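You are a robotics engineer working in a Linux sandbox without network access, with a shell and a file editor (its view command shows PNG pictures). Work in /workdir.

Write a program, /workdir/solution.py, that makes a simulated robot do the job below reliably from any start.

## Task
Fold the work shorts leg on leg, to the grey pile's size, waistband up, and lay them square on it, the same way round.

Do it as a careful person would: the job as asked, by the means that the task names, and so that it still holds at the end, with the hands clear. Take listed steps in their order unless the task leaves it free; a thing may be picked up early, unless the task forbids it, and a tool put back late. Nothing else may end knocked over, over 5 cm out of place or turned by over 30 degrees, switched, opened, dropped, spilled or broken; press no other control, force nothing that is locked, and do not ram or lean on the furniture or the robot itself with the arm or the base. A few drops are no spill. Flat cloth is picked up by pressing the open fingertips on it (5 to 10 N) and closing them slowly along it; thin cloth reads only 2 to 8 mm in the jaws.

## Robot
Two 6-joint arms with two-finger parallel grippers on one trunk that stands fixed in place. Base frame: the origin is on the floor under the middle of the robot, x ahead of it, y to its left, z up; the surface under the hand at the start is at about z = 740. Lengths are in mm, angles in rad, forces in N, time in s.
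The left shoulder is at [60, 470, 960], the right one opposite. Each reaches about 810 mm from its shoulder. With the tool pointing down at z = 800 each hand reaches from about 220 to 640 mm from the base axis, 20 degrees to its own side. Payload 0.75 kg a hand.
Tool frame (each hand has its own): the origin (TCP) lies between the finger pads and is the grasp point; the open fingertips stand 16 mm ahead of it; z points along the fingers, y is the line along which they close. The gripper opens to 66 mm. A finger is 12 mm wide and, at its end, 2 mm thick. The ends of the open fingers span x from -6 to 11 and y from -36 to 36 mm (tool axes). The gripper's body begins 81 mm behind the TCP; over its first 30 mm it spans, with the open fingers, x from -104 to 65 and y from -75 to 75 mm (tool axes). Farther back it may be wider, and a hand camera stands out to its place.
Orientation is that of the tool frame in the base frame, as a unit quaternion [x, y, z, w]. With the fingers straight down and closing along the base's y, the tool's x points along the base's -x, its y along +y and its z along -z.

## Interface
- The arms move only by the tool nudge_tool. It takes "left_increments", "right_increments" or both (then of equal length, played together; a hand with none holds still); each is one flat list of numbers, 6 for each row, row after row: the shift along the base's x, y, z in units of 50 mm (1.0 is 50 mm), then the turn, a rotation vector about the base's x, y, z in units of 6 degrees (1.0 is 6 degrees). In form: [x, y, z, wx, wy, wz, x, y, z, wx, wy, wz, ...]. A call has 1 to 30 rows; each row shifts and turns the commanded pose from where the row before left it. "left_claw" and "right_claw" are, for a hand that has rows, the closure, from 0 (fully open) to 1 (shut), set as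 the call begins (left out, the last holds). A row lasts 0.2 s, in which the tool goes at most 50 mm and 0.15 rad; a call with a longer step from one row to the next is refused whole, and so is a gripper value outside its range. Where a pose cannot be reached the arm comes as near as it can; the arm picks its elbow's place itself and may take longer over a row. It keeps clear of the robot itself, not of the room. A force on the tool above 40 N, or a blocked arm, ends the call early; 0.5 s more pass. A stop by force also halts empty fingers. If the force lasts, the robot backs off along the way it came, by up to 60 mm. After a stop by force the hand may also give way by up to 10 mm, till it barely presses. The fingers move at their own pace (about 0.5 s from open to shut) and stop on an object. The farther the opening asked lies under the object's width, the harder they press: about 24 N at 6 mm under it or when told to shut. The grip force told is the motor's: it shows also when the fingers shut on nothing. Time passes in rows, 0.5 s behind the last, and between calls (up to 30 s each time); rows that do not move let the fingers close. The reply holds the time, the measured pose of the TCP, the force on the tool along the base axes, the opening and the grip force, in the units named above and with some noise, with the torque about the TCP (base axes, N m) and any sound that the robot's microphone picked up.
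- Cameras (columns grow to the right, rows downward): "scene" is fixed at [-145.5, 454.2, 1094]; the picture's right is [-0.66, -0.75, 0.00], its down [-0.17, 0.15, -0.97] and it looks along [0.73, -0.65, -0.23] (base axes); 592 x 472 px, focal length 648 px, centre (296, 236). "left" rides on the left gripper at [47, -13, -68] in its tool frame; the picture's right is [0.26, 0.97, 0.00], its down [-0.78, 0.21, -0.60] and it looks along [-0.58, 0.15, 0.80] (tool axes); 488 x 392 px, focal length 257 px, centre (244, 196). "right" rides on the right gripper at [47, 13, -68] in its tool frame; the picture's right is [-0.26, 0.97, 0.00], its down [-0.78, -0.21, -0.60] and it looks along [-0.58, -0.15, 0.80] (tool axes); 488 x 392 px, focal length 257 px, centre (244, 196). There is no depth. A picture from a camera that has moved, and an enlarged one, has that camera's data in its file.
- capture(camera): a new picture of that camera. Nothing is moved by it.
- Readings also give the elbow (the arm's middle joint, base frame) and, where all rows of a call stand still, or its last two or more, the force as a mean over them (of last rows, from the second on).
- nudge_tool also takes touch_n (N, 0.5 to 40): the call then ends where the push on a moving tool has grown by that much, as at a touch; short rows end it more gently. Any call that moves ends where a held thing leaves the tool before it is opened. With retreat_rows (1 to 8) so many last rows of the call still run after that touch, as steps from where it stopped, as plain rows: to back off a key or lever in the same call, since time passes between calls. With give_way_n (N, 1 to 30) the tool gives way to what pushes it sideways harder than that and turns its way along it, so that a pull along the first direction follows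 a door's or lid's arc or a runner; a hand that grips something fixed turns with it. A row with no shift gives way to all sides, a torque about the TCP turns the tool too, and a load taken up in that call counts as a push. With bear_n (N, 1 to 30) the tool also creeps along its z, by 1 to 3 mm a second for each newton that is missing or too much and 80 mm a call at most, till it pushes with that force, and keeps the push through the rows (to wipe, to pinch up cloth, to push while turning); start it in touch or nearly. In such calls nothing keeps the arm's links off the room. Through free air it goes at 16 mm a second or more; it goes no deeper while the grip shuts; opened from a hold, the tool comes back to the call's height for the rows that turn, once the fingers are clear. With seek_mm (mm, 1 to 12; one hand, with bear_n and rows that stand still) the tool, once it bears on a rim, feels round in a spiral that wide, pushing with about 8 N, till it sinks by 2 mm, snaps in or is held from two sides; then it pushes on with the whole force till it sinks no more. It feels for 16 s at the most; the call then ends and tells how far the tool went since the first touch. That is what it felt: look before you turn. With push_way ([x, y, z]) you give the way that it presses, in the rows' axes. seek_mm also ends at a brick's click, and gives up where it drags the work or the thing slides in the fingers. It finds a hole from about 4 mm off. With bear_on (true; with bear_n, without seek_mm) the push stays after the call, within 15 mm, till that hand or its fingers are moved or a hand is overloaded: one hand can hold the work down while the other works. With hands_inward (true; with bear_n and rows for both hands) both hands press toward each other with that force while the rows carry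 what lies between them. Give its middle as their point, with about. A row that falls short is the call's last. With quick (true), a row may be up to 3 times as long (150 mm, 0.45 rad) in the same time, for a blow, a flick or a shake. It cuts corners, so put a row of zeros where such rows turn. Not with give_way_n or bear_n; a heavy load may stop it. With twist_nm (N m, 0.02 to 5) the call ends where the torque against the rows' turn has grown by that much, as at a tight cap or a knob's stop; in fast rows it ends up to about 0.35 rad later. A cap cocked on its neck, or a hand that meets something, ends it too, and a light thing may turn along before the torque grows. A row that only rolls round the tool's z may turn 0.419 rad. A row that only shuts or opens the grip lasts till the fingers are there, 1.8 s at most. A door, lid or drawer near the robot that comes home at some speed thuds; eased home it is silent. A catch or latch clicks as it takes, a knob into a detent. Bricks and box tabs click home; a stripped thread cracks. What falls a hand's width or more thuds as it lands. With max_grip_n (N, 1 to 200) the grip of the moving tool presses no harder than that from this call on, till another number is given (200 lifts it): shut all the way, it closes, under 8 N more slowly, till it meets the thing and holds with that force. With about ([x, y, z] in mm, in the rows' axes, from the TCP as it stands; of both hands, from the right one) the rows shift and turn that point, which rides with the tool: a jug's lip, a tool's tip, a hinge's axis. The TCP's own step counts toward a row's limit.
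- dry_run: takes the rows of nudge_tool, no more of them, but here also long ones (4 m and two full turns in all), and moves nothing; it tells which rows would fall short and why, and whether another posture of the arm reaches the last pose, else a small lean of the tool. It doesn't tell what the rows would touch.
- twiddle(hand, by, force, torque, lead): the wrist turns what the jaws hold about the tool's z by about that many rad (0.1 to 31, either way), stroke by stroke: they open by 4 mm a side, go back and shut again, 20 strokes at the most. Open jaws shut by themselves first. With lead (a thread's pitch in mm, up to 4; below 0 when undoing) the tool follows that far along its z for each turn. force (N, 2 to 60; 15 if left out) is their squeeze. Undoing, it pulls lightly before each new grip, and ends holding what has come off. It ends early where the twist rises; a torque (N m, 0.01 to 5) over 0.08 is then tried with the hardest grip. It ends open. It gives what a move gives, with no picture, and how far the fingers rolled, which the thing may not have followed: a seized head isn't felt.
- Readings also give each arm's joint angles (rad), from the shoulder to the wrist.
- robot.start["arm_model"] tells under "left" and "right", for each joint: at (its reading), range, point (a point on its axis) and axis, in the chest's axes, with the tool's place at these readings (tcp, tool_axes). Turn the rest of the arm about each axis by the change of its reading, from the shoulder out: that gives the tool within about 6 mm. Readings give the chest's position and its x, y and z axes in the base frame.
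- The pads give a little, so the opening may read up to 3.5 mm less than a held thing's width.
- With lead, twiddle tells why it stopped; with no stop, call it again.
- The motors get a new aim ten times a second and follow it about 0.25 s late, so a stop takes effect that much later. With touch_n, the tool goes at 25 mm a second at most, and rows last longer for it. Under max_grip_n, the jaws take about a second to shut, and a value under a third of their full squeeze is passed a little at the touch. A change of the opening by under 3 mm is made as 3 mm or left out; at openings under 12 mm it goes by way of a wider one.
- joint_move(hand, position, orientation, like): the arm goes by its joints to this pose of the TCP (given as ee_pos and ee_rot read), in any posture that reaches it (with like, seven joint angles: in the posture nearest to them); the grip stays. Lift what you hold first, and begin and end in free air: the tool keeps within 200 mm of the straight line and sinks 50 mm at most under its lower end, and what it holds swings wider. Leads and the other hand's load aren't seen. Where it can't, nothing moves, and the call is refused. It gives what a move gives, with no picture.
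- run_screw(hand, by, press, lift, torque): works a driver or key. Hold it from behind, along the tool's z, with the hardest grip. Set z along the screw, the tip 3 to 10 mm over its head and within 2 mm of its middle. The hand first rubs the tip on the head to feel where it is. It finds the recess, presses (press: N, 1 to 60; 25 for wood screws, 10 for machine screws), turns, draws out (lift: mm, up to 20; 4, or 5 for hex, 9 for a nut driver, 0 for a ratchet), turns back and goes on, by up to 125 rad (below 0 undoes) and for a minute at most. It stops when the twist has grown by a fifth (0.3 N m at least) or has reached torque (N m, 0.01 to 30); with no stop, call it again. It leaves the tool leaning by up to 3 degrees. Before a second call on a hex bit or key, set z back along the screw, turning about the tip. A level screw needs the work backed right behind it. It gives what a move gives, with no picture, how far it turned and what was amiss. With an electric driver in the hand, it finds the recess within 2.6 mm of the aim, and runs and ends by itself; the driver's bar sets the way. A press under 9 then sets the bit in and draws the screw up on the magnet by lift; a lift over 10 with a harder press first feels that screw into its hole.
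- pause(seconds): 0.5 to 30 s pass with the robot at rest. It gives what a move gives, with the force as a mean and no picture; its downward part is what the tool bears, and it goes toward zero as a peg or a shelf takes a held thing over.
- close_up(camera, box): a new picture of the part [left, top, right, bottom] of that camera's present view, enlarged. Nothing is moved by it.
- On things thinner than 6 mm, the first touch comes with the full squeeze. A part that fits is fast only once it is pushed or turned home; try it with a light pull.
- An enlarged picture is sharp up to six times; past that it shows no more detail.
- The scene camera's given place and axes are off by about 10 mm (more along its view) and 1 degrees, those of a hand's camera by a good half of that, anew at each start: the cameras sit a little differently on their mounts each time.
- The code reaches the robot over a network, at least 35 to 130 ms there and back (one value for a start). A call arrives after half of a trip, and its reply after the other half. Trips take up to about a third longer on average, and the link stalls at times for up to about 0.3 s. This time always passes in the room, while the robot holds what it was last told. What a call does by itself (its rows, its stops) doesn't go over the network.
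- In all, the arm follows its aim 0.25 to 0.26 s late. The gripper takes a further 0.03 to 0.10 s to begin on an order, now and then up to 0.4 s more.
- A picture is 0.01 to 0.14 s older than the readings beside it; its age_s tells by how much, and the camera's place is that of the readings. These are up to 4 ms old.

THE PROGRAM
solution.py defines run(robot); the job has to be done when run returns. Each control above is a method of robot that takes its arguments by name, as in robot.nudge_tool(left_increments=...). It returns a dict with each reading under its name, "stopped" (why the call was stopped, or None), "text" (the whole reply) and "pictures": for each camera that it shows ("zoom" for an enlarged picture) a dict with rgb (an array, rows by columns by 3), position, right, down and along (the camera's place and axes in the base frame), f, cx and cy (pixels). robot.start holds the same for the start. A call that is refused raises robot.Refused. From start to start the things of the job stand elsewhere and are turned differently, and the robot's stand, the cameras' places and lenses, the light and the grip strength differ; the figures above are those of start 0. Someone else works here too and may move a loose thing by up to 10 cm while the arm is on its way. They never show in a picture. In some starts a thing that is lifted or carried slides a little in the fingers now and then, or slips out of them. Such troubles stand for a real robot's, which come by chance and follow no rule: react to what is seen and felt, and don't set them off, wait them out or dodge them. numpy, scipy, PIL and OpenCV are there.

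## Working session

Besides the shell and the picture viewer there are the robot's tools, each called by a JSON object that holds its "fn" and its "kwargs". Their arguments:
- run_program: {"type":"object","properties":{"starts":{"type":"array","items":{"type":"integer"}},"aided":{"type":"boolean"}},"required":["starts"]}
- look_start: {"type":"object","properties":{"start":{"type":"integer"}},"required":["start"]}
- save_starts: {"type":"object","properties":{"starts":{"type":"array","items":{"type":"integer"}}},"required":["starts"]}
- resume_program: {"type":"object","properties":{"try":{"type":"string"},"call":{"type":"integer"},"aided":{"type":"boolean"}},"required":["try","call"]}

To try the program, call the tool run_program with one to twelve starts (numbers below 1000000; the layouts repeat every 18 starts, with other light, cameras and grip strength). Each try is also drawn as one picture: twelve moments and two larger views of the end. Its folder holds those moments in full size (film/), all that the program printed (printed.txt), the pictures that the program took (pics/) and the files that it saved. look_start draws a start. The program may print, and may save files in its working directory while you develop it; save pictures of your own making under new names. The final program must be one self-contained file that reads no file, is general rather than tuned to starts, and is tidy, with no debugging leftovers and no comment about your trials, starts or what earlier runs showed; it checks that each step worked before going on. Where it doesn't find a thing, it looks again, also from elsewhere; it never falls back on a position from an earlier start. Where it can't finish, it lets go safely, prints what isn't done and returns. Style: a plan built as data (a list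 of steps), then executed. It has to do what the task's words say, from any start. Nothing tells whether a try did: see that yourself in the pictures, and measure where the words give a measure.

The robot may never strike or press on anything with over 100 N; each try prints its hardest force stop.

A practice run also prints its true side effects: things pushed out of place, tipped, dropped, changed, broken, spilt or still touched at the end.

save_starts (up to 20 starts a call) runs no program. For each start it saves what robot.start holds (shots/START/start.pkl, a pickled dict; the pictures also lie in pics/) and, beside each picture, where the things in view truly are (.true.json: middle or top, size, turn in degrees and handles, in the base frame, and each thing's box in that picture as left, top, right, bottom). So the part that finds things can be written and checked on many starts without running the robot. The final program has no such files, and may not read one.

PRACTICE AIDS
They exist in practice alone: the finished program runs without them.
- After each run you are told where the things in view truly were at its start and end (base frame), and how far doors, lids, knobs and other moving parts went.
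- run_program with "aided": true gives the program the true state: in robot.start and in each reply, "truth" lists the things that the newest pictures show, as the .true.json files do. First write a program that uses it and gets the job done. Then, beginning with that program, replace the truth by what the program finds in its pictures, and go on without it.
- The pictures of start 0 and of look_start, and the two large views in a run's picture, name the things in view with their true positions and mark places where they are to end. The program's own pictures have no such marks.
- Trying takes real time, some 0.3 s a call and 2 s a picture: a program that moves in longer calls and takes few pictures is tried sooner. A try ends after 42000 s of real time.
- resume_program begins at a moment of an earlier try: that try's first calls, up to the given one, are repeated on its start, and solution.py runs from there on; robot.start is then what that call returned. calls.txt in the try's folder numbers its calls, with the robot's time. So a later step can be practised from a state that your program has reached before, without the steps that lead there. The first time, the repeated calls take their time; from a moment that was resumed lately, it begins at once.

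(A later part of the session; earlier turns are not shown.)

```bash
cd /workdir; sed -n 330,790p dev/sol.py
```

```text
        self.joints = joint_axes(hand, read_joints(hand, reply))
        self.hues = hues(self.rgb)

    def border(self, shape, tint):
        masks = colour_masks(self.hand, self.hues, tint)
        return border_pixels(masks[shape.colour], sum(masks[name] for name in shape.ground))

    def on_plane(self, pixels, z, errors):
        """Where the pixels lie in a level plane, given the arm's errors."""
        turn, shift = joint_shift(self.joints, errors[:6])
        place = turn @ (self.place + self.tool @ errors[9:12]) + shift
        axes = turn @ Rotation.from_rotvec(self.tool @ np.radians(errors[6:9])).as_matrix() @ self.axes
        rays = np.c_[(pixels - self.centre) * (1 + errors[12] / 100) / self.focal, np.ones(len(pixels))] @ axes.T
        return place[:2] + rays[:, :2] * ((z - place[2]) / np.minimum(rays[:, 2:], -0.05))

    def edge(self, border, z, errors):
        """A border as points and outward normals in a level plane."""
        pixels, normals = border
        points = self.on_plane(pixels, z, errors)
        tangents = self.on_plane(pixels + normals[:, ::-1] * [1, -1], z, errors) - points
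        return points, turned(tangents / np.linalg.norm(tangents, axis=1, keepdims=True), -90)

    def fingertip_misfit(self, corners, errors):
        """How far the fingertips show from where the camera's errors would put them, in pixels."""
        offset, mount = camera_mount(self.hand)
        tips = np.array([[5.5, -HALF_OPENING * SIDE[self.hand] * s, 0] for s in (-1, 1)])
        rays = (tips - offset - errors[9:12]) @ Rotation.from_rotvec(np.radians(errors[6:9])).as_matrix() @ mount
        return (self.centre + self.focal * rays[:, :2] / rays[:, 2:] / (1 + errors[12] / 100) - corners).ravel()


class Shape:
    """A known outline that can be fitted to edges seen on the bench."""

    def __init__(self, corners, colour, z, ground=("wood",)):
        self.colour, self.z, self.ground = colour, z, ground
        corners = np.array(corners, float)
        points, normals = [], []
        for a, b in zip(corners, np.roll(corners, -1, 0)):
            count = max(1, round(np.linalg.norm(b - a) / 2))
            points += list(np.linspace(a, b, count, endpoint=False))
            normals += [turned(unit(b - a), -90)] * count
        self.points, self.normals = np.array(points), np.array(normals)
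        self.tree = cKDTree(np.c_[self.points, 25 * self.normals])

    def match(self, frame, points, normals, gate):
        """For each edge point the outline point that it belongs to, and whether it lies within the gate."""
        local, facing = frame.to_local(points), turned(normals, -frame.angle)
        index = self.tree.query(np.c_[local, 25 * facing])[1]
        near = np.linalg.norm(local - self.points[index], axis=1) < gate
        return index, near & ((facing * self.normals[index]).sum(1) > 0.7)

    def gaps(self, frame, points, index):
        return ((frame.to_local(points) - self.points[index]) * self.normals[index]).sum(1)

    def search(self, points, normals, angles):
        """A rough frame: each pair of like-facing edge and outline points votes for a place."""
        thin = max(1, len(points) // 250)
        points, normals, best = points[::thin], normals[::thin], (-1, None)
        for angle in angles:
            seen, known = np.nonzero(normals @ turned(self.normals[::3], angle).T > 0.96)
            places = points[seen] - turned(self.points[::3], angle)[known]
            votes, xs, ys = np.histogram2d(*places.T, bins=(np.arange(0, 900, 8), np.arange(-600, 900, 8)))
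            votes = cv2.GaussianBlur(votes, (0, 0), 0.8)
            i, j = np.unravel_index(votes.argmax(), votes.shape)
            if votes[i, j] > best[0]:
                best = votes[i, j], Frame(xs[i] + 4, ys[j] + 4, angle)
        return best[1]

    def fit(self, points, normals, angles):
        """The best frame, and the share of the outline that the edges bear out."""
        if len(points) < 60:
            return None, 0.0
        frame = self.search(points, normals, angles)
        for gate in (35, 25, 18, 14):
            index, near = self.match(frame, points, normals, gate)
            if near.sum() < 40:
                return None, 0.0
            frame = Frame(*least_squares(lambda x: self.gaps(Frame(*x), points[near], index[near]),
                                         [*frame.origin, frame.angle], loss="soft_l1", f_scale=2).x)
        seen = cKDTree(frame.to_local(points[near])).query(self.points)[0] < 14
        pinned = np.linalg.eigvalsh(self.normals[seen].T @ self.normals[seen])[0] > 25
        return frame, seen.mean() * pinned


OPEN_SHORTS = Shape(OPEN_OUTLINE, "green", CLOTH)
HALVED_SHORTS = Shape(HALVED_OUTLINE, "green", CLOTH + 2)
PILE = Shape(PILE_OUTLINE, "grey", PILE_EDGE)
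FOLDED_SHORTS = Shape(FOLDED_OUTLINE, "green", PILE_TOP + 16, ("wood", "grey"))


def calibrate(views, tints):
    """Both arms' errors and the open shorts' frame that best explain all the views, and how well each agrees."""
    borders = [tuple(part[::3] for part in view.border(OPEN_SHORTS, tints[view.hand])) for view in views]
    own = {hand: [view for view in views if view.hand == hand] for hand in HANDS}
    tips = {hand: fingertip_pixels(own[hand]) for hand in HANDS}

    def unpack(x):
        return {LEFT: x[:13], RIGHT: x[13:26]}, Frame(*x[26:])

    def misfit(x, matches):
        errors, frame = unpack(x)
        parts = [OPEN_SHORTS.gaps(frame, view.on_plane(pixels[near], CLOTH, errors[view.hand]), index[near]) / 5
                 for view, (pixels, _), (index, near) in zip(views, borders, matches)]
        parts += [own[hand][0].fingertip_misfit(tips[hand], errors[hand]) / 4 for hand in HANDS]
        return np.concatenate(parts + [errors[hand] / ERROR_SIZE for hand in HANDS])

    edges = [view.edge(border, CLOTH, np.zeros(13)) for view, border in zip(views, borders)]
    frames = [OPEN_SHORTS.fit(*edge, range(-24, 25, 3))[0] for edge in edges]
    if any(frame is None for frame in frames):
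        return None, None, [0.0]
    x = np.r_[np.zeros(26), np.median([[*frame.origin, frame.angle] for frame in frames], 0)]
    for gate in (20, 20, 12, 8):
        matches = [OPEN_SHORTS.match(frame, *edge, gate) for frame, edge in zip(frames, edges)]
        x = least_squares(misfit, x, loss="soft_l1", args=(matches,), max_nfev=12).x
        errors, frame = unpack(x)
        edges = [view.edge(border, CLOTH, errors[view.hand]) for view, border in zip(views, borders)]
        frames = [frame] * len(views)
    return errors, frame, [OPEN_SHORTS.match(frame, *edge, 8)[1].mean() for edge in edges]


def edge_place(frame, edges, axis, sign, span, expected):
    """Where, along an axis of the frame, the edge facing that way lies within a span of the other axis; else None."""
    local, facing = frame.to_local(edges[0]), turned(edges[1], -frame.angle)
    chosen = (facing[:, axis] * sign > 0.7) & (abs(local[:, axis] - expected) < 70)
    chosen &= (local[:, 1 - axis] > span[0]) & (local[:, 1 - axis] < span[1])
    return np.median(local[chosen, axis]) if chosen.sum() > 8 else None


def waistband_middle(points, normals, hem):
    """The frame at the middle of the waistband's edge, pointing away from the lifted hem; None if unclear."""
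    far = points[np.linalg.norm(points - hem[:2], axis=1) > 150]
    if len(far) < 100:
        return None
    frame = Frame(*hem[:2], bearing(far.mean(0) - hem[:2]))
    for _ in range(2):
        local, facing = frame.to_local(points), turned(normals, -frame.angle)
        band = local[(facing[:, 0] > 0.45) & (local[:, 0] > 100) & (local[:, 0] < 520) & (abs(local[:, 1]) < 260)]
        if len(band) < 80:
            return None
        labels = connected_components(np.linalg.norm(band[:, None] - band, axis=2) < 10)[1]
        band = band[labels == np.bincount(labels).argmax()]
        band = band[np.argsort(band[:, 1])]
        if len(band) < 80:
            return None
        line = frame.to_base([band[0], *(part.mean(0) for part in np.array_split(band, 20)), band[-1]])
        run = np.r_[0, np.cumsum(np.linalg.norm(np.diff(line, axis=0), axis=1))]
        marks = run[-1] / 2 + np.array([-90, 0, 90])
        right, middle, left = np.transpose([np.interp(marks, run, axis) for axis in line.T])
        frame = Frame(*hem[:2], bearing(left - right) - 90)
    return Frame(*middle, frame.angle) if abs(run[-1] - WAIST) < 30 else None


# ---------------------------------------------------------------- moving and looking

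class Arms:
    """Moves the hands and takes pictures, allowing for the arms' errors."""

    def __init__(self, robot):
        self.robot, self.reply = robot, robot.start
        self.errors, self.tints = {hand: np.zeros(13) for hand in HANDS}, {}

    def read_pose(self, hand):
        rotation = Rotation.from_quat(self.reply[hand + "_ee_rot"])
        return np.array(self.reply[hand + "_ee_pos"], float), rotation

    def pose(self, hand):
        tcp, rotation = self.read_pose(hand)
        turn, shift = joint_shift(joint_axes(hand, read_joints(hand, self.reply)), self.errors[hand][:6])
        return turn @ (tcp + rotation.apply(TIP)) + shift, Rotation.from_matrix(turn) * rotation

    def tip(self, hand):
        return self.pose(hand)[0]

    def width(self, hand):
        return self.reply[hand + "_width"]

    def pressing(self, hand):
        return self.reply[hand + "_wrist_force"][2] > 9

    def as_read(self, hand, tip, rotation):
        """The TCP and rotation that the arm reads when it truly has this pose."""
        axes = joint_axes(hand, solve_joints(hand, tip, rotation)[0])
        turn, shift = joint_shift(axes, -self.errors[hand][:6])
        return turn @ (tip - rotation.apply(TIP)) + shift, Rotation.from_matrix(turn) * rotation

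    def play(self, rows, claw=None, **options):
        """Plays the rows of each hand; False if they were cut short."""
        for first in range(0, len(next(iter(rows.values()))), 30):
            call = {hand + "_increments": np.ravel(rows[hand][first:first + 30]).tolist() for hand in rows}
            if claw is not None:
                call.update({hand + "_claw": claw for hand in rows})
            self.reply = self.robot.nudge_tool(**call, **options)
            if self.reply["stopped"] or "out of reach" in self.reply["text"]:
                return False
        return True

    def hold(self, hands, count, **options):
        return self.play({hand: np.zeros((count, 6)) for hand in hands}, **options)

    def move(self, stations, step=40, wait=0, **options):
        """Moves the hands together through stations, each of which gives a pose for every moving hand."""
        now = {hand: self.read_pose(hand) for hand in stations[0]}
        rows = {hand: [] for hand in now}
        for station in stations:
            goal = {hand: self.as_read(hand, *station[hand]) for hand in now}
            legs = {hand: (goal[hand][0] - now[hand][0], (goal[hand][1] * now[hand][1].inv()).as_rotvec())
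                    for hand in now}
            count = 1 + int(max(max(np.linalg.norm(shift) / step, np.linalg.norm(turn) / 0.12)
                                for shift, turn in legs.values()))
            for hand, (shift, turn) in legs.items():
                rows[hand] += [np.r_[shift / 50, np.degrees(turn) / 6] / count] * count
            now = goal
        return self.play({hand: rows[hand] + [np.zeros(6)] * wait for hand in rows}, **options)

    def follow(self, stations, step):
        """Moves through stations; if that is cut short, goes on with those that are still ahead."""
        if not self.move(stations, step):
            gaps = [sum(np.linalg.norm(pose[0] - self.tip(hand)) for hand, pose in station.items())
                    for station in stations]
            self.move(stations[np.argmin(gaps) + 1:] or stations[-1:], step)

    def settle(self, station, tolerance=3.0):
        """Works off the sag and friction that keep the hands from their poses."""
        for _ in range(4):
            off = {hand: pose for hand, pose in station.items()
                   if np.linalg.norm(pose[0] - self.tip(hand)) > tolerance
                   or np.degrees((pose[1] * self.pose(hand)[1].inv()).magnitude()) > 0.4 * tolerance}
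            if not off or any(map(self.pressing, off)) or not self.move([off], step=20):
                return

    def swing(self, hand, tip, rotation):
        """Takes an empty hand to a pose by its joints."""
        tcp, read = self.as_read(hand, np.asarray(tip, float), rotation)
        q, side = solve_joints(hand, tcp + read.apply(TIP), read)[0], SIDE[hand]
        like = [side * q[0], q[1], 0, q[2], side * q[3], q[4], side * q[5]]
        self.reply = self.robot.joint_move(hand=hand, position=tcp.tolist(), orientation=read.as_quat().tolist(),
                                           like=[float(angle) for angle in like])

    def rest(self, hand):
        if self.tip(hand)[2] < 840:
            self.lift([hand], 100)
        self.swing(hand, REST[hand], fingers_down(0))

    def snap(self, hand):
        reply = self.robot.capture(camera=hand)
        return View(hand, reply["pictures"][hand], {**self.reply, **reply})

    def edges(self, hand, shape):
        """The edges of the shape's colour in a new picture, as points and normals at the shape's height."""
        view = self.snap(hand)
        return view.edge(view.border(shape, self.tints[hand]), shape.z, self.errors[hand])

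    def clutter(self, hand):
        """Bench points that a new picture shows covered by something other than the shorts."""
        view = self.snap(hand)
        masks = colour_masks(hand, view.hues, self.tints[hand])
        other = (masks["wood"] + masks["green"] + finger_mask(hand) == 0).astype("u1")
        rows, columns = np.nonzero(cv2.morphologyEx(other, cv2.MORPH_OPEN, np.ones((7, 7), "u1"))[::3, ::3])
        return view.on_plane(3 * np.c_[columns, rows] + 0.5, BENCH, self.errors[hand])

    def aim(self, hand, points, height=1140, elsewhere=False):
        """Takes the camera where the most of these bench points show past the fingers."""
        middle = (points.min(0) + points.max(0)) / 2
        mount = camera_mount(hand)[1]
        hidden, joints, here = finger_mask(hand), read_joints(hand, self.reply), self.tip(hand)
        toward, other = bearing(SHOULDER[hand][:2] - middle), self.pose(OTHER[hand])
        options = []
        places = [(0, 0), (60, 0), (120, 0), (200, 0), (130, -40), (130, 40), (220, -35), (220, 35)]
        for (back, aside), drop, spin in product(places, (0, 50), range(-180, 180, 15)):
            place = at_height(middle, height - drop) + back * heading(toward + aside)
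            tip, rotation = camera_pose(hand, place, middle, spin)
            if not reachable(hand, tip, rotation) or tip[0] < 260 or hands_gap((tip, rotation), other) < 40:
                continue
            if elsewhere and np.linalg.norm(tip - here) < 50:
                continue
            rays = (np.c_[points, np.full(len(points), CLOTH)] - place) @ rotation.as_matrix() @ mount
            u, v = (np.array([244, 196]) + 257 * rays[:, :2] / rays[:, 2:]).T.astype(int)
            shown = (abs(u - 244) < 225) & (abs(v - 196) < 178) & ~hidden[v.clip(0, 391), u.clip(0, 487)]
            cost = 0.0007 * back + 0.012 * abs(solve_joints(hand, tip, rotation)[0] - joints).sum() - shown.mean()
            options.append((cost, tip, rotation))
        for _, tip, rotation in sorted(options, key=lambda option: option[0])[:12]:
            with suppress(self.robot.Refused):
                return self.swing(hand, tip, rotation)
        raise Unfinished("the camera cannot be brought over the work")

    def locate(self, hand, shape, guess, views=2, spread=24):
        """Finds a shape near a guessed frame. Returns its frame and the edges seen."""
        points, normals, unseen = np.zeros((0, 2)), np.zeros((0, 2)), np.ones(len(shape.points), bool)
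        for count in range(1, views + 3):
            outline = guess.to_base(shape.points)
            self.aim(hand, np.r_[outline[::20], outline[unseen][::2]], elsewhere=count > 1)
            seen = self.edges(hand, shape)
            points, normals = np.r_[points, seen[0]], np.r_[normals, seen[1]]
            frame, share = shape.fit(points, normals, guess.angle + np.arange(-spread, spread + 1, 3))
            if share > 0.8 or share > 0.45 and count >= views:
                return frame, (points, normals)
            if share > 0.25:
                guess = frame
            if len(points):
                unseen = cKDTree(points).query(guess.to_base(shape.points))[0] > 15
        raise Unfinished(f"the {shape.colour} shorts cannot be made out")

    def still_there(self, hand, shape, frame):
        """False if a new picture shows that the shape no longer lies at its frame."""
        points, normals = self.edges(hand, shape)
        close = np.linalg.norm(points - self.tip(hand)[:2], axis=1) < 250
        return close.sum() < 100 or shape.match(frame, points[close], normals[close], 22)[1].mean() > 0.3

    def lower(self, station, sight=None, claw=0.0):
        """Brings the hands to just over their poses; False if they do not get there or the thing in sight has moved."""
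        near = {hand: (tip + 12 * UP, rotation) for hand, (tip, rotation) in station.items()}
        try:
            for hand, (tip, rotation) in near.items():
                self.swing(hand, *stretched(hand, tip + 95 * UP, rotation))
        except self.robot.Refused:
            return False
        if sight and not self.still_there(next(iter(station)), *sight):
            return False
        self.move([{hand: stretched(hand, tip + [0, 0, 35], rotation) for hand, (tip, rotation) in near.items()}],
                  claw=claw)
        self.move([near], step=20)
        self.settle(near)
        return all(self.tip(hand)[2] < near[hand][0][2] + 6 for hand in near)

    def tipping(self, hand):
        """The moment that a load on one finger alone puts on the tool."""
        axis = np.cross(self.pose(hand)[1].apply([0, 1, 0]), UP)
        return axis * (axis @ self.reply[hand + "_moment"])

    def pinch(self, hands, force):
        """Presses the fingertips on the cloth, rolls the hands so that both fingers bear, and closes them slowly."""
        unloaded = {hand: self.tipping(hand) for hand in hands}
        self.hold(hands, 13, bear_n=force, **PRESS_DOWN)
        share = {hand: (self.tipping(hand) - unloaded[hand]) / (force * HALF_OPENING / 1000) for hand in hands}
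        if any(np.linalg.norm(share[hand]) > 0.4 for hand in hands):
            self.play({hand: np.outer([1, 1, 0, 0], np.r_[0, 0, 0, share[hand].clip(-1, 1) / 6]) for hand in hands},
                      bear_n=force, **PRESS_DOWN)
        self.hold(hands, 4, bear_n=force, claw=1, max_grip_n=19, **PRESS_DOWN)
        self.tighten(hands)

    def unpinch(self, station, force):
        """Sets the hands down where they pinched and opens them along the cloth, which spreads it again."""
        self.move([{hand: (tip + 6 * UP, rotation) for hand, (tip, rotation) in station.items()}], step=15)
        self.hold(station, 9, bear_n=force / 2, **PRESS_DOWN)
        self.hold(station, 5, bear_n=force / 2, claw=0, **PRESS_DOWN)
        self.lift(station, 90)

    def pick_up(self, hands):
        self.lift(hands, 45)
        self.tighten(hands)

    def tighten(self, hands):
        """Shuts the jaws anew, since their force fades as the cloth between them gives."""
        for limit in (18, 200):
            self.hold(hands, 1, claw=1, max_grip_n=limit)

    def shift(self, ways, step=20, **options):
        """Moves each hand through offsets from where it stands."""
        poses = {hand: self.pose(hand) for hand in ways}
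        stations = [{hand: stretched(hand, poses[hand][0] + offset, poses[hand][1])
                     for hand, offset in zip(ways, offsets)} for offsets in zip(*ways.values())]
        self.move(stations, step=step, **options)

    def lift(self, hands, height):
        """Raises the hands; after pressing, the first move is partly spent on easing the press."""
        goal = {hand: stretched(hand, self.tip(hand) + [0, 0, height], self.pose(hand)[1]) for hand in hands}
        self.move([goal], step=20)
        if any(self.tip(hand)[2] < goal[hand][0][2] - 0.4 * height for hand in hands):
            self.move([goal], step=20)

    def slide(self, hand, paths, force, away=0):
        """Presses the open fingertips down, draws them along paths of poses and lifts them off."""
        self.hold([hand], 9, bear_n=force, **PRESS_DOWN)
        start = self.tip(hand)
        for path in paths:
            stations = [{hand: (at_height(tip, start[2]), rotation)} for tip, rotation in path]
            for _ in range(5):
                self.move(stations, step=9, wait=2, bear_n=force, **PRESS_DOWN)
                stations, lag = stations[-1:], at_height(path[-1][0] - self.tip(hand), 0)
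                if np.linalg.norm(lag) < 7:
                    break
        slid, back = self.tip(hand) - start, -lag.clip(-25, 25) + away
        self.shift({hand: [back + [0, 0, 2 * force], back + [0, 0, 2 * force + 110]]}, step=25)
        return slid


def push_path(start, goal, count=8):
    """The frames of the pushed edge along which the pile, sliding square to it, gets from start to goal.

    Each comes with the offset along that edge at which the push has to act to turn the pile as needed.
    """
    chord = goal.origin - start.origin
    sign = int(np.sign(chord[1]))
    slant = PUSHED_EDGE[sign].slant
    first, last = (heading(frame.angle + slant + 90)[:2] * sign * np.linalg.norm(chord) for frame in (start, goal))
    square, cube = 3 * chord - 2 * first - last, first + last - 2 * chord
    frames, offsets = [], []
    for s in np.linspace(0, 1, count + 1):
        speed, bend = first + 2 * square * s + 3 * cube * s * s, 2 * square + 6 * cube * s
        frames.append(Frame(*(start.origin + first * s + square * s * s + cube * s ** 3), bearing(speed * sign) - 90))
        offsets.append(sign * (speed[0] * bend[1] - speed[1] * bend[0]) / np.linalg.norm(speed) ** 3 * 140 ** 2)
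    return frames, np.array(offsets)


def best_goal(pile, goals):
    """Of frames that each come with a cost, the one for which that and the strain of the push are least."""
    def cost(goal):
        strain = abs(push_path(pile, goal[0])[1]).max()
        return goal[1] + 0.5 * strain + max(0, strain - 40)
    return min(goals, key=cost)[0]


def berths(angle):
    """Places where the right hand can load the pile, each with a cost that grows with its turn from `angle`."""
    places = []
    for turn, shift in product(range(-18, 11, 2), range(-12, 25, 4)):
        x = Frame.through((-108, -87), (294 + shift, 0), turn).origin[0]
        ahead, aside = turned((140, -87), turn) + [x, 0] - SHOULDER[RIGHT][:2]
        y = np.sqrt(720 ** 2 - ahead ** 2) - aside
        if y > 132:
            places.append((Frame(x, y, turn), 1.5 * abs(shift) + abs(turn - angle)))
    return places


def rearmost(pile):
    return pile.to_base(np.multiply(PILE_HALF_SIZE, [(-1, -1), (-1, 1)]))[:, 0].min()


def clearance(shorts, pile):
    """How far the pile stays from the halved shorts' seam."""
    return shorts.to_local(pile.to_base(PILE.points))[:, 1].min()


# ---------------------------------------------------------------- the job

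# How hard the fingertips press on the cloth, in N.
HEM_FORCE, NECK_FORCE, FOLD_FORCE, LEG_FORCE, TOW_FORCE, TUG_FORCE = 18, 16, 18, 7, 9, 6
# The least openings that tell of both plies in the jaws.
HEM_BITE, NECK_BITE, FOLD_BITE = 2.8, 3.1, 4.8

HEM_BIAS = 3.0                  # the hem is pinched this far left of where the legs meet
TUG = 30.0                      # the stroke that tests the left leg's hold
DRAWN_IN = (10, 7, 4, 0)        # how far a caught left leg stays drawn in, attempt by attempt
FOLLOWING = 0.12                # the least share of a lift by which a caught right leg is drawn in
NEAR_HEM = (15, 115)            # the span in which the legs' outer edges are measured

LAY_ANGLE, PARK_ANGLE = 42.0, 29.0      # the halved shorts' turn, as laid down and beside the berth
OVERSHOOT = 24.0                        # in sliding them there
# The hands' ways in laying leg on leg: distance still to go, and height over the bench.
SIDE_LAY = {RIGHT: [(338, 308), (328, 258), (245, 212), (115, 125), (24, 40), (0, 14)],
            LEFT: [(235, 250), (225, 205), (158, 163), (81, 91), (18, 34), (0, 14)]}

SEAM_DEPTH, EDGE_DEPTHS = 36.0, (40.0, 48.0, 56.0)      # the second fold's grips, from the seam and the outer edge
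FOLD_SLANT, PICK_LEAN = 3.0, 38                         # that fold's turn to the hem, and the right hand's lean there
SEAM_AT, WAIST_AT = 148.0, 131.0                        # where seam and waistband go, in the pile's frame
LAY_HEIGHT = 18.0                                       # the hands' height over the pile as they let go
# The fold line's way onto the pile: height still to go, offsets ahead and to the right, and the least roll of the
# left and the right hand, which swings the hanging cloth ahead.
LAY_PATH = [(249, 10, 33, (0, 34)), (221, 22, 33, (1, 34)), (152, 44, 37, (6, 28)), (136, 5, 16, (8, 23)),
            (80, 0, 4, (12, 17)), (25, 0, 0, (16, 17)), (0, 0, 0, (18, 18))]
LET_GO = [(4, 16), (28, 32), (28, 130)]                 # the open hands' way out of the fold: back and up
```

```bash
cd /workdir; sed -n 790,1240p dev/sol.py
```

```text
LET_GO = [(4, 16), (28, 32), (28, 130)]                 # the open hands' way out of the fold: back and up
PATS = [(-85, 70), (-85, -60)]                          # where the fold is patted down, in the pile's frame


class Job:
    """The steps of the job, and what has been found out so far."""

    def __init__(self, robot):
        self.arms = Arms(robot)
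        self.shorts = self.pile = self.home = self.berth = self.junction = self.fold = None
        self.grips, self.skews = {}, {}
        self.top, self.seat = PILE, Frame(0, 0, 0)      # what shows of the pile, and the pile's frame in that one's

    def survey(self):
        """Looks at the open shorts from many sides, which gives their place and the arms' errors."""
        arms = self.arms
        for _ in range(3):
            views = []
            arms.rest(LEFT)
            for hand in (RIGHT, LEFT):
                for place, spot, spin in SURVEY_VIEWS[hand]:
                    changes = sorted(range(-90, 91, 10), key=abs)
                    poses = (camera_pose(hand, place, spot, spin + change) for change in changes)
                    arms.swing(hand, *next(pose for pose in poses if reachable(hand, *pose, 590)))
                    views.append(arms.snap(hand))
                arms.tints[hand] = wood_tint([view for view in views if view.hand == hand])
                if hand == RIGHT:
                    arms.rest(RIGHT)
            errors, self.shorts, agreement = calibrate(views, arms.tints)
            if min(agreement) > 0.4:
                arms.errors = errors
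                return
        raise Unfinished("the open shorts were not found")

    def find_pile(self):
        """Finds the pile beside the shorts and chooses the berth where both hands can load it."""
        self.pile = self.arms.locate(LEFT, PILE, Frame(*self.shorts.to_base([210, 490]), 0))[0]
        self.home = self.pile
        self.berth = best_goal(self.pile, berths(0))

    def slide_leg(self, hand, y, way, force, sight=None):
        """Presses on a leg near the hem, at y, and slides it along a way. Returns how far to the left, or None."""
        arms, shorts = self.arms, self.shorts
        rotation = fingers_down(shorts.angle, -10)
        if not arms.lower({hand: (shorts.at(45, y), rotation)}, sight):
            return None
        return arms.slide(hand, [[(shorts.at(45 + way[0], y + way[1]), rotation)]], force) @ shorts.left

    def leg_edges(self, hand, span, *wanted):
        """Where lengthwise edges of the legs lie in a span from the hem; each is given by its facing and rough y."""
        arms, shorts = self.arms, self.shorts
        spots = shorts.to_base([(x, y + sign * dy) for sign, y in wanted
                                for x in (20, 120, 260) for dy in (-70, -20, 30, 120)])
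        for height in (1080, 1130, 1050):
            arms.aim(hand, spots, height, elsewhere=True)
            edges = arms.edges(hand, OPEN_SHORTS)
            places = [edge_place(shorts, edges, 1, sign, span, y) for sign, y in wanted]
            if None not in places:
                return places
        raise Unfinished("the legs cannot be made out")

    def outer_edge(self, hand):
        """How far from the middle line the outer edge of the leg on the hand's side lies."""
        return abs(self.leg_edges(hand, NEAR_HEM, (-SIDE[hand], -SIDE[hand] * 260))[0])

    def right_leg_stays(self):
        """Lifts the pinched hem a little farther. True if the right leg's outer edge is seen not to follow."""
        arms, shorts = self.arms, self.shorts

        def edge():
            return edge_place(shorts, arms.edges(LEFT, OPEN_SHORTS), 1, -1, NEAR_HEM, -250)

        with suppress(arms.robot.Refused):
            arms.swing(LEFT, *camera_pose(LEFT, shorts.at(305, 85, 1050), shorts.at(65, -260), 95))
        before, height = edge(), arms.tip(RIGHT)[2]
        arms.lift([RIGHT], 50)
        after = edge()
        return None not in (before, after) and after - before < FOLLOWING * (arms.tip(RIGHT)[2] - height)

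    def close_legs(self, right=-LEG_GAP / 2, left=LEG_GAP / 2):
        """Slides the left leg over until its inner edge meets the right leg's."""
        for _ in range(3):
            slid = self.slide_leg(LEFT, left + 54, (0, right - left - 9), LEG_FORCE, (OPEN_SHORTS, self.shorts))
            if slid is not None:
                break
            self.shorts = self.arms.locate(LEFT, OPEN_SHORTS, self.shorts)[0]
        if slid is None or left + slid > right + 8:
            raise Unfinished("the legs could not be brought together")
        self.junction = self.shorts.at(43, (right + left + slid) / 2 + HEM_BIAS)

    def spread_legs(self):
        """Swings both legs out flat again after a pinch has rucked them up. Returns their inner edges."""
        for hand in (RIGHT, LEFT):
            edge, out = self.outer_edge(hand), -SIDE[hand]
            if edge < LEG_EDGE - 6:
                self.slide_leg(hand, out * (edge - 90), (LEG_EDGE - edge) * np.array([0.4, out]), LEG_FORCE)
            self.arms.rest(hand)
        return self.leg_edges(LEFT, (25, 65), (1, -35), (-1, 35))

    def pinch_hem(self):
        """Pinches both legs where they meet. The left one is caught if it stays drawn in after a tug at it."""
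        arms = self.arms
        for attempt, least in enumerate(DRAWN_IN):
            if attempt:
                self.close_legs(*self.spread_legs())
            closed = self.outer_edge(LEFT)
            station = {RIGHT: (self.junction, fingers_down(self.shorts.angle - 8, -18))}
            if not arms.lower(station):
                raise Unfinished("the hem is out of reach")
            arms.pinch([RIGHT], HEM_FORCE)
            arms.pick_up([RIGHT])
            self.slide_leg(LEFT, 165, (0, TUG), TUG_FORCE)
            arms.tighten([RIGHT])
            if arms.width(RIGHT) > HEM_BITE and closed - self.outer_edge(LEFT) > least and not self.right_leg_stays():
                return
            arms.unpinch(station, HEM_FORCE)
        raise Unfinished("the two legs could not be pinched together")

    def lift_hem(self):
        """Lifts the hem, which draws the waistband within the left hand's reach."""
        arms = self.arms
        arms.rest(LEFT)
        within_reach = SHOULDER[LEFT][0] + np.sqrt(690 ** 2 - (SHOULDER[LEFT][1] - self.shorts.origin[1]) ** 2)
        height = np.clip(980 + (555 - within_reach) / 1.17, 940, 1030)
        high = {RIGHT: stretched(RIGHT, (235, max(self.junction[1], 20), height), leaned(fingers_down(0), 15, 90))}
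        arms.move([{RIGHT: (at_height(self.junction, 840), arms.pose(RIGHT)[1])}, high], step=25)
        arms.settle(high, 8)
        self.check_hold([RIGHT], "the hem")

    def check_hold(self, hands, what):
        if any(self.arms.width(hand) < 1.5 for hand in hands):
            raise Unfinished(f"{what} slipped out of the fingers")

    def find_waistband(self):
        arms = self.arms
        hem = arms.tip(RIGHT)
        guess = Frame(hem[0] + 325, self.shorts.origin[1], 0)
        ends = [(x, y) for x in (-110, -60, -10) for y in (-220, -180, 180, 220)] + [(-30, 0), (30, 0)]
        for height in (1120, 1170, 1080, 1140):
            arms.aim(LEFT, guess.to_base(ends), height, elsewhere=True)
            for _ in range(3):
                neck = waistband_middle(*arms.edges(LEFT, OPEN_SHORTS), hem)
                if neck is None:
                    break
                excess = level_distance(neck.origin, SHOULDER[LEFT]) - 706
                if excess < 0 or arms.tip(RIGHT)[2] > 1060:
                    return neck
                arms.lift([RIGHT], min(excess + 20, 60))
        raise Unfinished("the waistband was not found")

    def pinch_waistband(self):
        """Pinches the front and the back of the waistband in their middle with the left hand."""
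        arms = self.arms
        for claw, depth in ((0.25, 30), (0.0, 36), (0.0, 42)):
            neck = self.find_waistband()
            point = neck.at(-depth, 0)
            arms.shift({RIGHT: [np.array([25, 0, -25])]})
            for skew in (0, -12, -24, -36):
                rotation = level_grip(LEFT, point, neck.angle + skew, skews=range(0, -31, -5))
                if rotation is not None and arms.lower({LEFT: (point, rotation)}, claw=claw):
                    break
            else:
                raise Unfinished("the waistband is out of reach")
            arms.pinch([LEFT], NECK_FORCE)
            arms.pick_up([LEFT])
            self.check_hold([RIGHT], "the hem")
            if arms.width(LEFT) > NECK_BITE:
                return
            arms.move([{LEFT: (point + [0, 0, 8], rotation)}], step=15)
            arms.hold([LEFT], 2, claw=0)
            arms.lift([LEFT], 100)
            arms.shift({RIGHT: [np.array([-25, 0, 25])]})
        raise Unfinished("the waistband could not be pinched")

    def lay_leg_on_leg(self):
        """Lets the halves hang back to back and lays them down sideways, outer edge first."""
        arms = self.arms
        pile = self.pile.to_base(PILE.points)
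        for angle in LAY_ANGLE - np.arange(5):
            line = Frame(249, -22 + 0.3 * self.shorts.origin[1], angle + 7)
            if np.linalg.norm(pile - line.to_base([RIDGE, 0]), axis=1).min() > 55:
                break
        travel = heading(angle + 104)
        ends = {RIGHT: line.at(0, 0, BENCH), LEFT: line.at(RIDGE, 0, BENCH)}

        def station(number):
            tips = {hand: ends[hand] - travel * SIDE_LAY[hand][number][0] + UP * SIDE_LAY[hand][number][1]
                    for hand in HANDS}
            return {RIGHT: stretched(RIGHT, tips[RIGHT], fingers_down(line.angle, -3 * number)),
                    LEFT: stretched(LEFT, tips[LEFT], leaned(fingers_down(line.angle - 10), 30, bearing(-travel)))}

        neck, hanging = arms.tip(LEFT), station(0)
        raised = {LEFT: stretched(LEFT, at_height(neck, 980), fingers_down(8)),
                  RIGHT: stretched(RIGHT, (260, neck[1] - 170, 1045), fingers_down(20))}
        offsets = {LEFT: 135 * UP - 30 * line.ahead, RIGHT: -20 * UP - 20 * line.ahead}
        waist_high = {hand: stretched(hand, hanging[hand][0] + offsets[hand], hanging[hand][1]) for hand in HANDS}
        arms.move([raised, waist_high], step=22, wait=3)
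        arms.tighten(HANDS)
        arms.move([hanging], step=22)
        arms.settle(hanging, 8)
        arms.hold(HANDS, 4)
        self.check_hold(HANDS, "the shorts")
        arms.follow([station(number) for number in range(1, 5)], step=16)
        arms.move([station(5)], step=12)
        arms.hold(HANDS, 2, claw=0.6)
        arms.shift({RIGHT: [heading(angle + 62) * 28], LEFT: [travel * 22 + [0, 0, 26]]}, step=15)
        arms.shift({RIGHT: [np.array([10, 10, 120])], LEFT: [np.array([0, 0, 100])]})
        arms.hold(HANDS, 1, claw=0)
        arms.rest(LEFT)
        self.shorts, edges = arms.locate(RIGHT, HALVED_SHORTS, Frame.through((40, -70), line.origin, angle))
        if HALVED_SHORTS.fit(*edges, [self.shorts.angle])[1] < 0.6:
            raise Unfinished("the legs do not lie on each other")

    def parking_place(self):
        """The nearest place for the halved shorts that is clear of the pile's berth and of other things."""
        arms, line = self.arms, Frame(*self.berth.origin, PARK_ANGLE)
        aside = clearance(line, self.berth) - 20
        places = [Frame(*line.to_base([ahead, aside]), PARK_ANGLE) for ahead in range(-300, -80, 4)]
        places = [place for place in places if 568 < level_distance(place.at(215, -243), SHOULDER[RIGHT]) < 612]
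        arms.aim(RIGHT, places[0].to_base(list(product((-20, 40, 200), (-150, -250, -340)))), 1080)
        clutter = arms.clutter(RIGHT)

        def covered(place):
            return (abs(place.to_local(clutter) - (146, -225)) < (154, 115)).all(1).sum() // 5

        return min(places, key=covered)

    def make_room(self):
        """Slides the halved shorts out of the pile's berth; a short stroke back takes out the bend that this makes."""
        arms, place = self.arms, self.parking_place()

        def turn_missed(contact):
            middle = (self.shorts.angle + place.angle) / 2
            way = turned(place.to_base(contact) - self.shorts.to_base(contact), -middle)
            arm = np.subtract(contact, (228, -142))
            turn = np.degrees((arm[0] * way[1] - arm[1] * way[0]) / (165 ** 2 + arm @ arm))
            return abs(self.shorts.angle + turn - place.angle)

        for _ in range(3):
            contact = min(((x, -215) for x in range(100, 301, 5)), key=turn_missed)
            start, end = self.shorts.at(*contact, CLOTH + 3), place.at(*contact, CLOTH + 3)
            points = [*np.linspace(start, end - OVERSHOOT * place.left, 4), end + 3 * place.left]
            yaws = [*np.linspace(self.shorts.angle, place.angle, 4), place.angle]
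            path = [(point, level_grip(RIGHT, point, yaw, range(10, 56, 2))) for point, yaw in zip(points, yaws)]
            if any(rotation is None for _, rotation in path):
                break
            if arms.lower({RIGHT: path[0]}, (HALVED_SHORTS, self.shorts)):
                arms.slide(RIGHT, [path[1:-1], path[-1:]], TOW_FORCE)
            self.shorts, _ = arms.locate(RIGHT, HALVED_SHORTS, place)
            if clearance(self.shorts, self.berth) > 4:
                return
        raise Unfinished("there is no room for the pile beside the shorts")

    def push(self, frames, offsets):
        """Pushes the pile through frames with the left hand's open fingertips, which glide on the bench."""
        arms = self.arms
        way = int(np.sign(frames[-1].origin[1] - frames[0].origin[1]))
        edge = PUSHED_EDGE[way]
        along = np.clip((offsets.min() + offsets.max()) / 2 - 5, edge.least, edge.most)

        def pose(frame, gap=0):
            tip = frame.at(along, -way * (edge.distance + gap), BENCH)
            rotations = [fingers_down(frame.angle + edge.skew + 90 * way, lean) for lean in range(edge.lean, -21, -2)]
            return tip, next((r for r in rotations if reachable(LEFT, tip, r, 588)), rotations[-1])

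        if arms.lower({LEFT: pose(frames[0], gap=22)}, (PILE, self.pile) if self.top is PILE else None):
            arms.slide(LEFT, [[pose(frame) for frame in frames]], 2, frames[-1].left * -way * 15)
        else:
            arms.lift([LEFT], 100)

    def push_pile(self, goals):
        """Pushes the pile in stages toward the best of some goals, each of which has a cost, and looks after each."""
        way = int(np.sign(goals[0][0].origin[1] - self.pile.origin[1]))
        for _ in range(5):
            pile = self.pile
            nearest = min((goal for goal, _ in goals),
                          key=lambda goal: abs(goal.to_local(pile.origin)[0]) + 2 * abs(goal.angle - pile.angle))
            distance = way * pile.to_local(nearest.origin)[1]
            if distance < 16:
                break
            straight = Frame(*pile.to_base(turned([0, way * distance], PUSHED_EDGE[way].slant)), pile.angle)
            frames, offsets = push_path(pile, best_goal(pile, goals) if distance > 75 else straight)
            count = 5 if distance > 220 or distance > 150 and np.ptp(offsets) > 56 else 9
            self.push(frames[:count], offsets[:count])
            seen = self.arms.locate(LEFT, self.top, frames[count - 1], views=1)[0]
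            self.pile = Frame(*seen.to_base(self.seat.origin), seen.angle + self.seat.angle)

    def fetch_pile(self):
        """Slides the pile to its berth."""
        arms, berth = self.arms, self.berth
        arms.rest(RIGHT)
        self.home = self.pile = arms.locate(LEFT, PILE, self.pile)[0]
        goals = [goal for goal in berths(berth.angle) if clearance(self.shorts, goal[0]) > 2]
        self.push_pile(goals)
        if np.linalg.norm(self.pile.origin - berth.origin) > 60:
            raise Unfinished("the pile did not reach the middle of the bench")

    def fold_station(self, depth):
        """Looks at the halved shorts and gives the poses for pinching both ends of the second fold line."""
        shorts, edges = self.arms.locate(RIGHT, HALVED_SHORTS, self.shorts)

        def edge(axis, sign, span, expected):
            place = edge_place(shorts, edges, axis, sign, span, expected)
            return expected if place is None else place

        fold = edge(0, 1, (-150, -20), LENGTH) - FOLDED_LENGTH
        seam, outer = edge(1, 1, (fold, fold + 90), 0), edge(1, -1, (fold - 20, fold + 45), -283)
        self.shorts, self.fold = shorts, Frame(*shorts.to_base([fold, seam]), shorts.angle + FOLD_SLANT)
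        self.grips = {LEFT: -SEAM_DEPTH, RIGHT: outer + depth - seam}
        station = {}
        for hand, leans in ((RIGHT, range(PICK_LEAN, 0, -2)), (LEFT, range(18, 50, 2))):
            point, yaw = self.fold.at(0, self.grips[hand], CLOTH + 4), self.fold.angle + 90 * SIDE[hand]
            station[hand] = point, level_grip(hand, point, yaw, leans, range(0, -39 * SIDE[hand], -2 * SIDE[hand]))
            if station[hand][1] is None:
                raise Unfinished("the fold line is out of reach")
            self.skews[hand] = wrapped(bearing(station[hand][1].apply([0, 1, 0])) - 90 - yaw)
        return station

    def pinch_fold_line(self):
        """Pinches both plies at both ends of the second fold line."""
        arms = self.arms
        for depth in EDGE_DEPTHS:
            arms.rest(LEFT)
            station = self.fold_station(depth)
            if arms.lower(station, (HALVED_SHORTS, self.shorts)):
                arms.pinch(HANDS, FOLD_FORCE)
                arms.pick_up(HANDS)
                if all(arms.width(hand) > FOLD_BITE for hand in HANDS):
                    return
                arms.unpinch(station, FOLD_FORCE)
        raise Unfinished("the fold line could not be pinched")

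    def lay_on_pile(self):
        """Lifts the shorts by the fold line and drapes them on the pile, waistband first."""
        arms, pile = self.arms, self.pile
        drop = FOLDED_LENGTH - HALF_OPENING

        def station(frame, x, z, aside=0, rolls=(0, 0), leans=(0, 24)):
            for short in range(0, 60, 4):
                poses = {hand: carrying(hand, frame.at(x, SEAM_AT + self.grips[hand] - aside - short, z),
                                        frame.angle + self.skews[hand], lean, roll)
                         for hand, lean, roll in zip(HANDS, leans, rolls)}
                if poses[RIGHT] and poses[LEFT]:
                    return poses
            raise Unfinished("the pile is out of reach")

        def laying(height, ahead, aside, rolls):
            return station(pile, WAIST_AT - drop + height + ahead, PILE_TOP + LAY_HEIGHT + height, aside, rolls)

        here = Frame.through((0, SEAM_AT + self.grips[LEFT]), arms.tip(LEFT), self.fold.angle)
        hanging = laying(*LAY_PATH[0])
        arms.move([station(here, 0, z, leans=(18, 30)) for z in (900, PILE_TOP + drop + 45)], step=25)
        arms.tighten(HANDS)
        arms.move([hanging], step=20)
        arms.settle(hanging, 5)
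        # A taut fold line holds the hands together and splays what hangs from it, so it is given some slack.
        strain = self.grips[LEFT] - self.grips[RIGHT] - np.linalg.norm(arms.tip(LEFT) - arms.tip(RIGHT))
        self.grips[RIGHT] += np.clip(1.5 * (strain - 2), 0, 10)
        arms.hold(HANDS, 6)
        self.check_hold(HANDS, "the shorts")
        *way, laid = [laying(*waypoint) for waypoint in LAY_PATH[1:]]
        arms.follow(way, step=14)
        arms.move([laid], step=10)
        arms.settle(laid, 5)
        arms.hold(HANDS, 2, claw=0.7)
        arms.shift({hand: [up * UP - back * pile.ahead for back, up in LET_GO] for hand in HANDS}, step=14)
        arms.hold(HANDS, 1, claw=0)
        self.top = FOLDED_SHORTS
        arms.rest(RIGHT)

    def pat_fold(self):
        """Pats down the pleats that the fingers leave along the fold."""
        arms, pile = self.arms, self.pile
        rotation = fingers_down(pile.angle)
        arms.swing(LEFT, pile.at(*PATS[0], PILE_TOP + 120), rotation)
        for spot in PATS:
            over, down = ({LEFT: (pile.at(*spot, PILE_TOP + height), rotation)} for height in (65, 10))
            arms.move([over], step=25)
            arms.settle(over, 4)
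            arms.move([down], step=12, wait=2)
            arms.move([over], step=20)
        arms.lift([LEFT], 60)

    def inspect_stack(self):
        """Measures how the folded shorts lie on the pile."""
        shorts, edges = self.arms.locate(LEFT, FOLDED_SHORTS, self.pile)
        points = edges[0][FOLDED_SHORTS.match(shorts, *edges, 40)[1]]
        self.seat = Frame(*shorts.to_local(self.pile.origin), self.pile.angle - shorts.angle)
        overhang = np.percentile((abs(self.pile.to_local(points)) - PILE_HALF_SIZE).max(1), 97)
        if overhang > 14 or np.linalg.norm(self.seat.origin) > 25 or abs(self.seat.angle) > 8:
            print("Not done: the shorts lie on the pile, but not square within its edges.")

    def return_pile(self):
        """Slides the loaded pile back to where it stood, but clear of the robot and of the bench's edge."""
        home = self.home
        goals = [(Frame(*(home.origin + (dx, -4)), home.angle + turn), 2 * abs(dx + 3) + abs(turn))
                 for dx in range(-19, 38, 4) for turn in range(-16, 17, 2)]
        self.push_pile([goal for goal in goals if rearmost(goal[0]) > PLATFORM_CLEAR])
        if np.linalg.norm(self.pile.origin - home.origin) > 45:
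            raise Unfinished("the pile is not back in its place")

    def give_up(self):
        """Lets go of the shorts and, if the pile has been moved, slides it back."""
        if self.pile is not self.home:
            self.withdraw()
            with suppress(Unfinished, self.arms.robot.Refused):
                self.return_pile()

    def withdraw(self):
        """Sets down anything held and takes both hands clear."""
        arms = self.arms
        holding = [hand for hand in HANDS if arms.width(hand) < 20]
        if holding:
            height = max(0, min(arms.tip(hand)[2] for hand in holding) - 850)
            arms.shift({hand: [-height * UP] for hand in holding})
        arms.hold(HANDS, 3, claw=0)
        for hand in HANDS:
            with suppress(arms.robot.Refused):
                arms.rest(hand)


PLAN = [
    ("find the shorts", Job.survey),
    ("find the pile", Job.find_pile),
    ("bring the legs together", Job.close_legs),
    ("take the hem", Job.pinch_hem),
    ("lift the hem", Job.lift_hem),
    ("take the waistband", Job.pinch_waistband),
    ("lay leg on leg", Job.lay_leg_on_leg),
    ("make room for the pile", Job.make_room),
    ("fetch the pile", Job.fetch_pile),
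    ("take the second fold line", Job.pinch_fold_line),
    ("lay the shorts on the pile", Job.lay_on_pile),
    ("pat the fold flat", Job.pat_fold),
    ("check the stack", Job.inspect_stack),
    ("put the pile back", Job.return_pile),
]


def run(robot):
    job = Job(robot)
    for number, (_, step) in enumerate(PLAN):
        try:
            step(job)
        except (Unfinished, robot.Refused) as trouble:
            print(f"Stopped: {trouble}. Not done:", "; ".join(name for name, _ in PLAN[number:]))
            job.give_up()
            break
    job.withdraw()
```

```bash
cd /workdir; for f in tmp/mk.sh tmp/res.sh tmp/e_full.py tmp/e_bite.py tmp/e_lay.py tmp/un.py tmp/un093.txt tmp/ed.py tmp/ctr.py; do echo "=== $f"; cat $f; done; ls runs | tail -60 | tr '\n' ' '
```

```text
=== tmp/mk.sh
#!/bin/sh
cd /workdir; cat dev/sol.py dev/hooks.py $1 > solution.py
=== tmp/res.sh
#!/bin/sh
# res.sh RUNDIR STEP [extra python]: build a solution that resumes at that step
cd /workdir; echo "RESUME='$(base64 -w0 runs/$1/state$2.pkl)'" > tmp/var.py; echo "$3" >> tmp/var.py; tmp/mk.sh tmp/var.py; grep "STEP $2 " runs/$1/log.txt
=== tmp/e_full.py
def corners(self):
    t=CUR['spy'].truth.get('work shorts'); return t and np.rint(self.shorts.to_local(np.array(t['own_corners'][:2]))).astype(int).tolist()
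spy_on(Job,'outer_edge',lambda r,s,h:log('   CYC',h,'edge %.1f'%r,'w',s.arms.width(RIGHT),corners(s)))
spy_on(Job,'slide_leg',lambda r,s,h,y,d,*a,**k:log('   CYC slid',h,85 if d[1]<0 and h==LEFT else round(y),round(d[1]),r and round(r)))
VARIANTS={k:dict(BIAS=HEM_BIAS) for k in range(18)}
spy_on(Job,'right_leg_stays',lambda r,s:log('   CYC rightstays',r,round(s.arms.tip(RIGHT)[2]),corners(s)))
=== tmp/e_bite.py
def pinch(self,hands,force):
    job=CUR['job']
    def look(tag): self.snap(RIGHT); self.robot.capture(camera='scene'); log('   BITE',tag,self.width(RIGHT),corners(job))
    look('above')
    unloaded={hand:self.tipping(hand) for hand in hands}
    self.hold(hands,13,bear_n=force,**PRESS_DOWN)
    share={hand:(self.tipping(hand)-unloaded[hand])/(force*HALF_OPENING/1000) for hand in hands}
    if any(np.linalg.norm(share[hand])>0.4 for hand in hands):
        self.play({hand:np.outer(ROLL,np.r_[0,0,0,share[hand].clip(-1,1)/6]) for hand in hands},bear_n=force,**PRESS_DOWN)
    look('level')
    self.hold(hands,4,bear_n=force,claw=1,max_grip_n=19,**PRESS_DOWN); self.tighten(hands); look('shut')
    self.pick_up(hands); look('up'); raise Unfinished('x')
ROLL=[1,1,0,0]
Arms.pinch=pinch
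Job.withdraw=lambda s:None
=== tmp/e_lay.py
def corners(self):
    t=CUR['spy'].truth['work shorts']; return np.rint(self.shorts.to_local(np.array(t['own_corners'][:2]))).astype(int).tolist()
spy_on(Job,'outer_edge',lambda r,s,h:log('   CYC',h,'edge %.1f'%r,'w',s.arms.width(RIGHT),corners(s)))
spy_on(Job,'slide_leg',lambda r,s,h,y,d,*a,**k:log('   CYC slid',h,85 if d[1]<0 and h==LEFT else round(y),round(d[1]),r and round(r)))
VARIANTS={k:dict(BIAS=HEM_BIAS) for k in range(18)}
def insp(r,s):
    sh,e=CUR['loc']; p=s.pile.to_local(e[0][FOLDED_SHORTS.match(sh,*e,40)[1]]); o=(abs(p)-PILE_HALF_SIZE).max(1)
    log('   INSP',len(p),np.percentile(o,[90,97,99]).round().tolist(),np.percentile(p,[1,99],axis=0).round().tolist(),s.seat)
spy_on(Job,'inspect_stack',insp)
=== tmp/un.py
import sys; sys.path.insert(0,'/workdir/dev')
from sol import *
for l in open(sys.argv[1]):
    a,c,n,p,h=[np.array(x.split(),float) for x in l.split('|')]
    P=Frame(p[0],p[1],p[2]+90)
    f=lambda q:'(%4.0f %4.0f)'%tuple(P.to_local(q[:2]))
    print(int(a[0]),'mid',f(a[1:]),'corners',*[f(q) for q in c.reshape(4,2)],'neck',f(n),n[2],'pile',(p-h).tolist())
=== tmp/un093.txt
365 388 555 783 | 514 412 527 458 543 542 546 536 | 489 722 791 | 401 534 -73 | 403 530 -87
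366 333 624 783 | 381 443 421 473 462 557 483 562 | 483 755 778 | 356 606 -89 | 335 610 -88
367 391 455 782 | 516 321 530 358 547 448 554 450 | 485 631 778 | 411 433 -69 | 415 436 -84
368 340 507 783 | 438 354 463 367 485 470 501 470 | 468 659 786 | 370 487 -76 | 341 487 -87
369 366 493 783 | 472 345 494 374 523 477 527 467 | 480 652 777 | 384 462 -75 | 381 453 -88
370 349 521 785 | 418 358 463 381 478 474 507 480 | 480 667 777 | 369 496 -81 | 370 494 -94
371 339 515 783 | 414 347 445 386 496 492 495 473 | 467 663 799 | 358 495 -80 | 357 505 -90
373 337 504 784 | 423 334 475 401 495 500 499 473 | 454 659 782 | 353 480 -77 | 336 491 -88
374 377 454 782 | 492 331 494 350 551 438 546 429 | 498 617 791 | 395 432 -71 | 398 431 -86
375 422 518 782 | 554 397 570 436 578 508 582 500 | 517 685 786 | 438 493 -70 | 427 501 -84
376 402 490 781 | 507 343 528 379 560 454 562 459 | 526 643 775 | 427 459 -74 | 422 450 -87
=== tmp/ed.py
s=open('/workdir/dev/sol.py').read()
def between(a,b,new):
    global s
    i=s.index(a); j=s.index(b,i); s=s[:i]+new+s[j:]
def rep(a,b):
    global s
    assert a in s,a; s=s.replace(a,b)
def done(): open('/workdir/dev/sol.py','w').write(s)
=== tmp/ctr.py
import re,ast,glob,sys,numpy as np
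from scipy.stats import norm
D=[]
for d in sorted(sum([glob.glob('runs/%s_*'%a) for a in sys.argv[1:]],[])):
    L=open(d+'/log.txt').read(); m=re.findall(r'INPILE END corners (\[.*\]) own (\[.*\]) neck (\[.*\]) top (\S+)',L)
    if not m or 'FAIL' in L: continue
    c,o,n=[np.array(ast.literal_eval(x),float) for x in m[-1][:3]]
    back=c[np.argsort(c[:,0])[:2]]; back=back[np.argsort(back[:,1])]
    hem=o[:2][np.argsort(o[:2,1])]
    row=np.array([back[0],back[1],hem[0],hem[1],n,o[2:][o[2:,0].argmax()]]); D.append(row)
    print(d[-3:],*['(%4.0f%5.0f)'%tuple(p) for p in row],m[-1][3])
D=np.array(D); print('    foldR foldL hem0 hem1 neck waist'); print('mu ',*['(%4.0f%5.0f)'%tuple(p) for p in D.mean(0)]); print('sd ',*['(%4.0f%5.0f)'%tuple(p) for p in D.std(0)])
rng=np.random.default_rng(0); Y=D[:,:5,1]; S=rng.multivariate_normal(Y.mean(0),np.cov(Y.T),20000)
R=[]
for s in range(-16,5,2):
  for th in np.arange(-4,2.1,.5):
    for de in np.arange(-5,1.1,.5):
        y=S+s+np.radians(th)*np.array([-30,-30,155,180,237])+np.radians(de)*np.array([0,0,190,190,-250])
        lo=y[:,[0,2,3]].min(1); hi=y[:,[1,4]].max(1)
        R.append((((abs(lo+153.5)<20)&(abs(hi-153.5)<20)&(abs(hi-lo-317)<25)).mean(),s,th,de))
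R.sort(reverse=True); print(*R[:8],sep='\n'); print([r for r in R if r[1:]==(0,0,0)])
for de in (0,-1,-2,-3): print(next(r for r in R if r[3]==de), next(r for r in R if r[3]==de and r[2]==0))
073_start263 073_start264 073_start265 073_start266 073_start267 073_start268 073_start269 073_start328 074_start247 076_start328 077_start269 078_start269 079_start269 080_start269 081_start328 082_start330 082_start331 082_start332 082_start333 082_start334 082_start335 082_start336 082_start337 082_start338 082_start339 082_start341 082_start346 083_start328 084_start269 085_start338 086_start346 087_start346 088_start336 089_start336 090_start347 090_start348 090_start349 090_start350 090_start351 090_start352 090_start353 090_start354 090_start355 090_start356 090_start358 090_start364 091_start354 092_start353 093_start365 093_start366 093_start367 093_start368 093_start369 093_start370 093_start371 093_start372 093_start373 093_start374 093_start375 093_start376 
```

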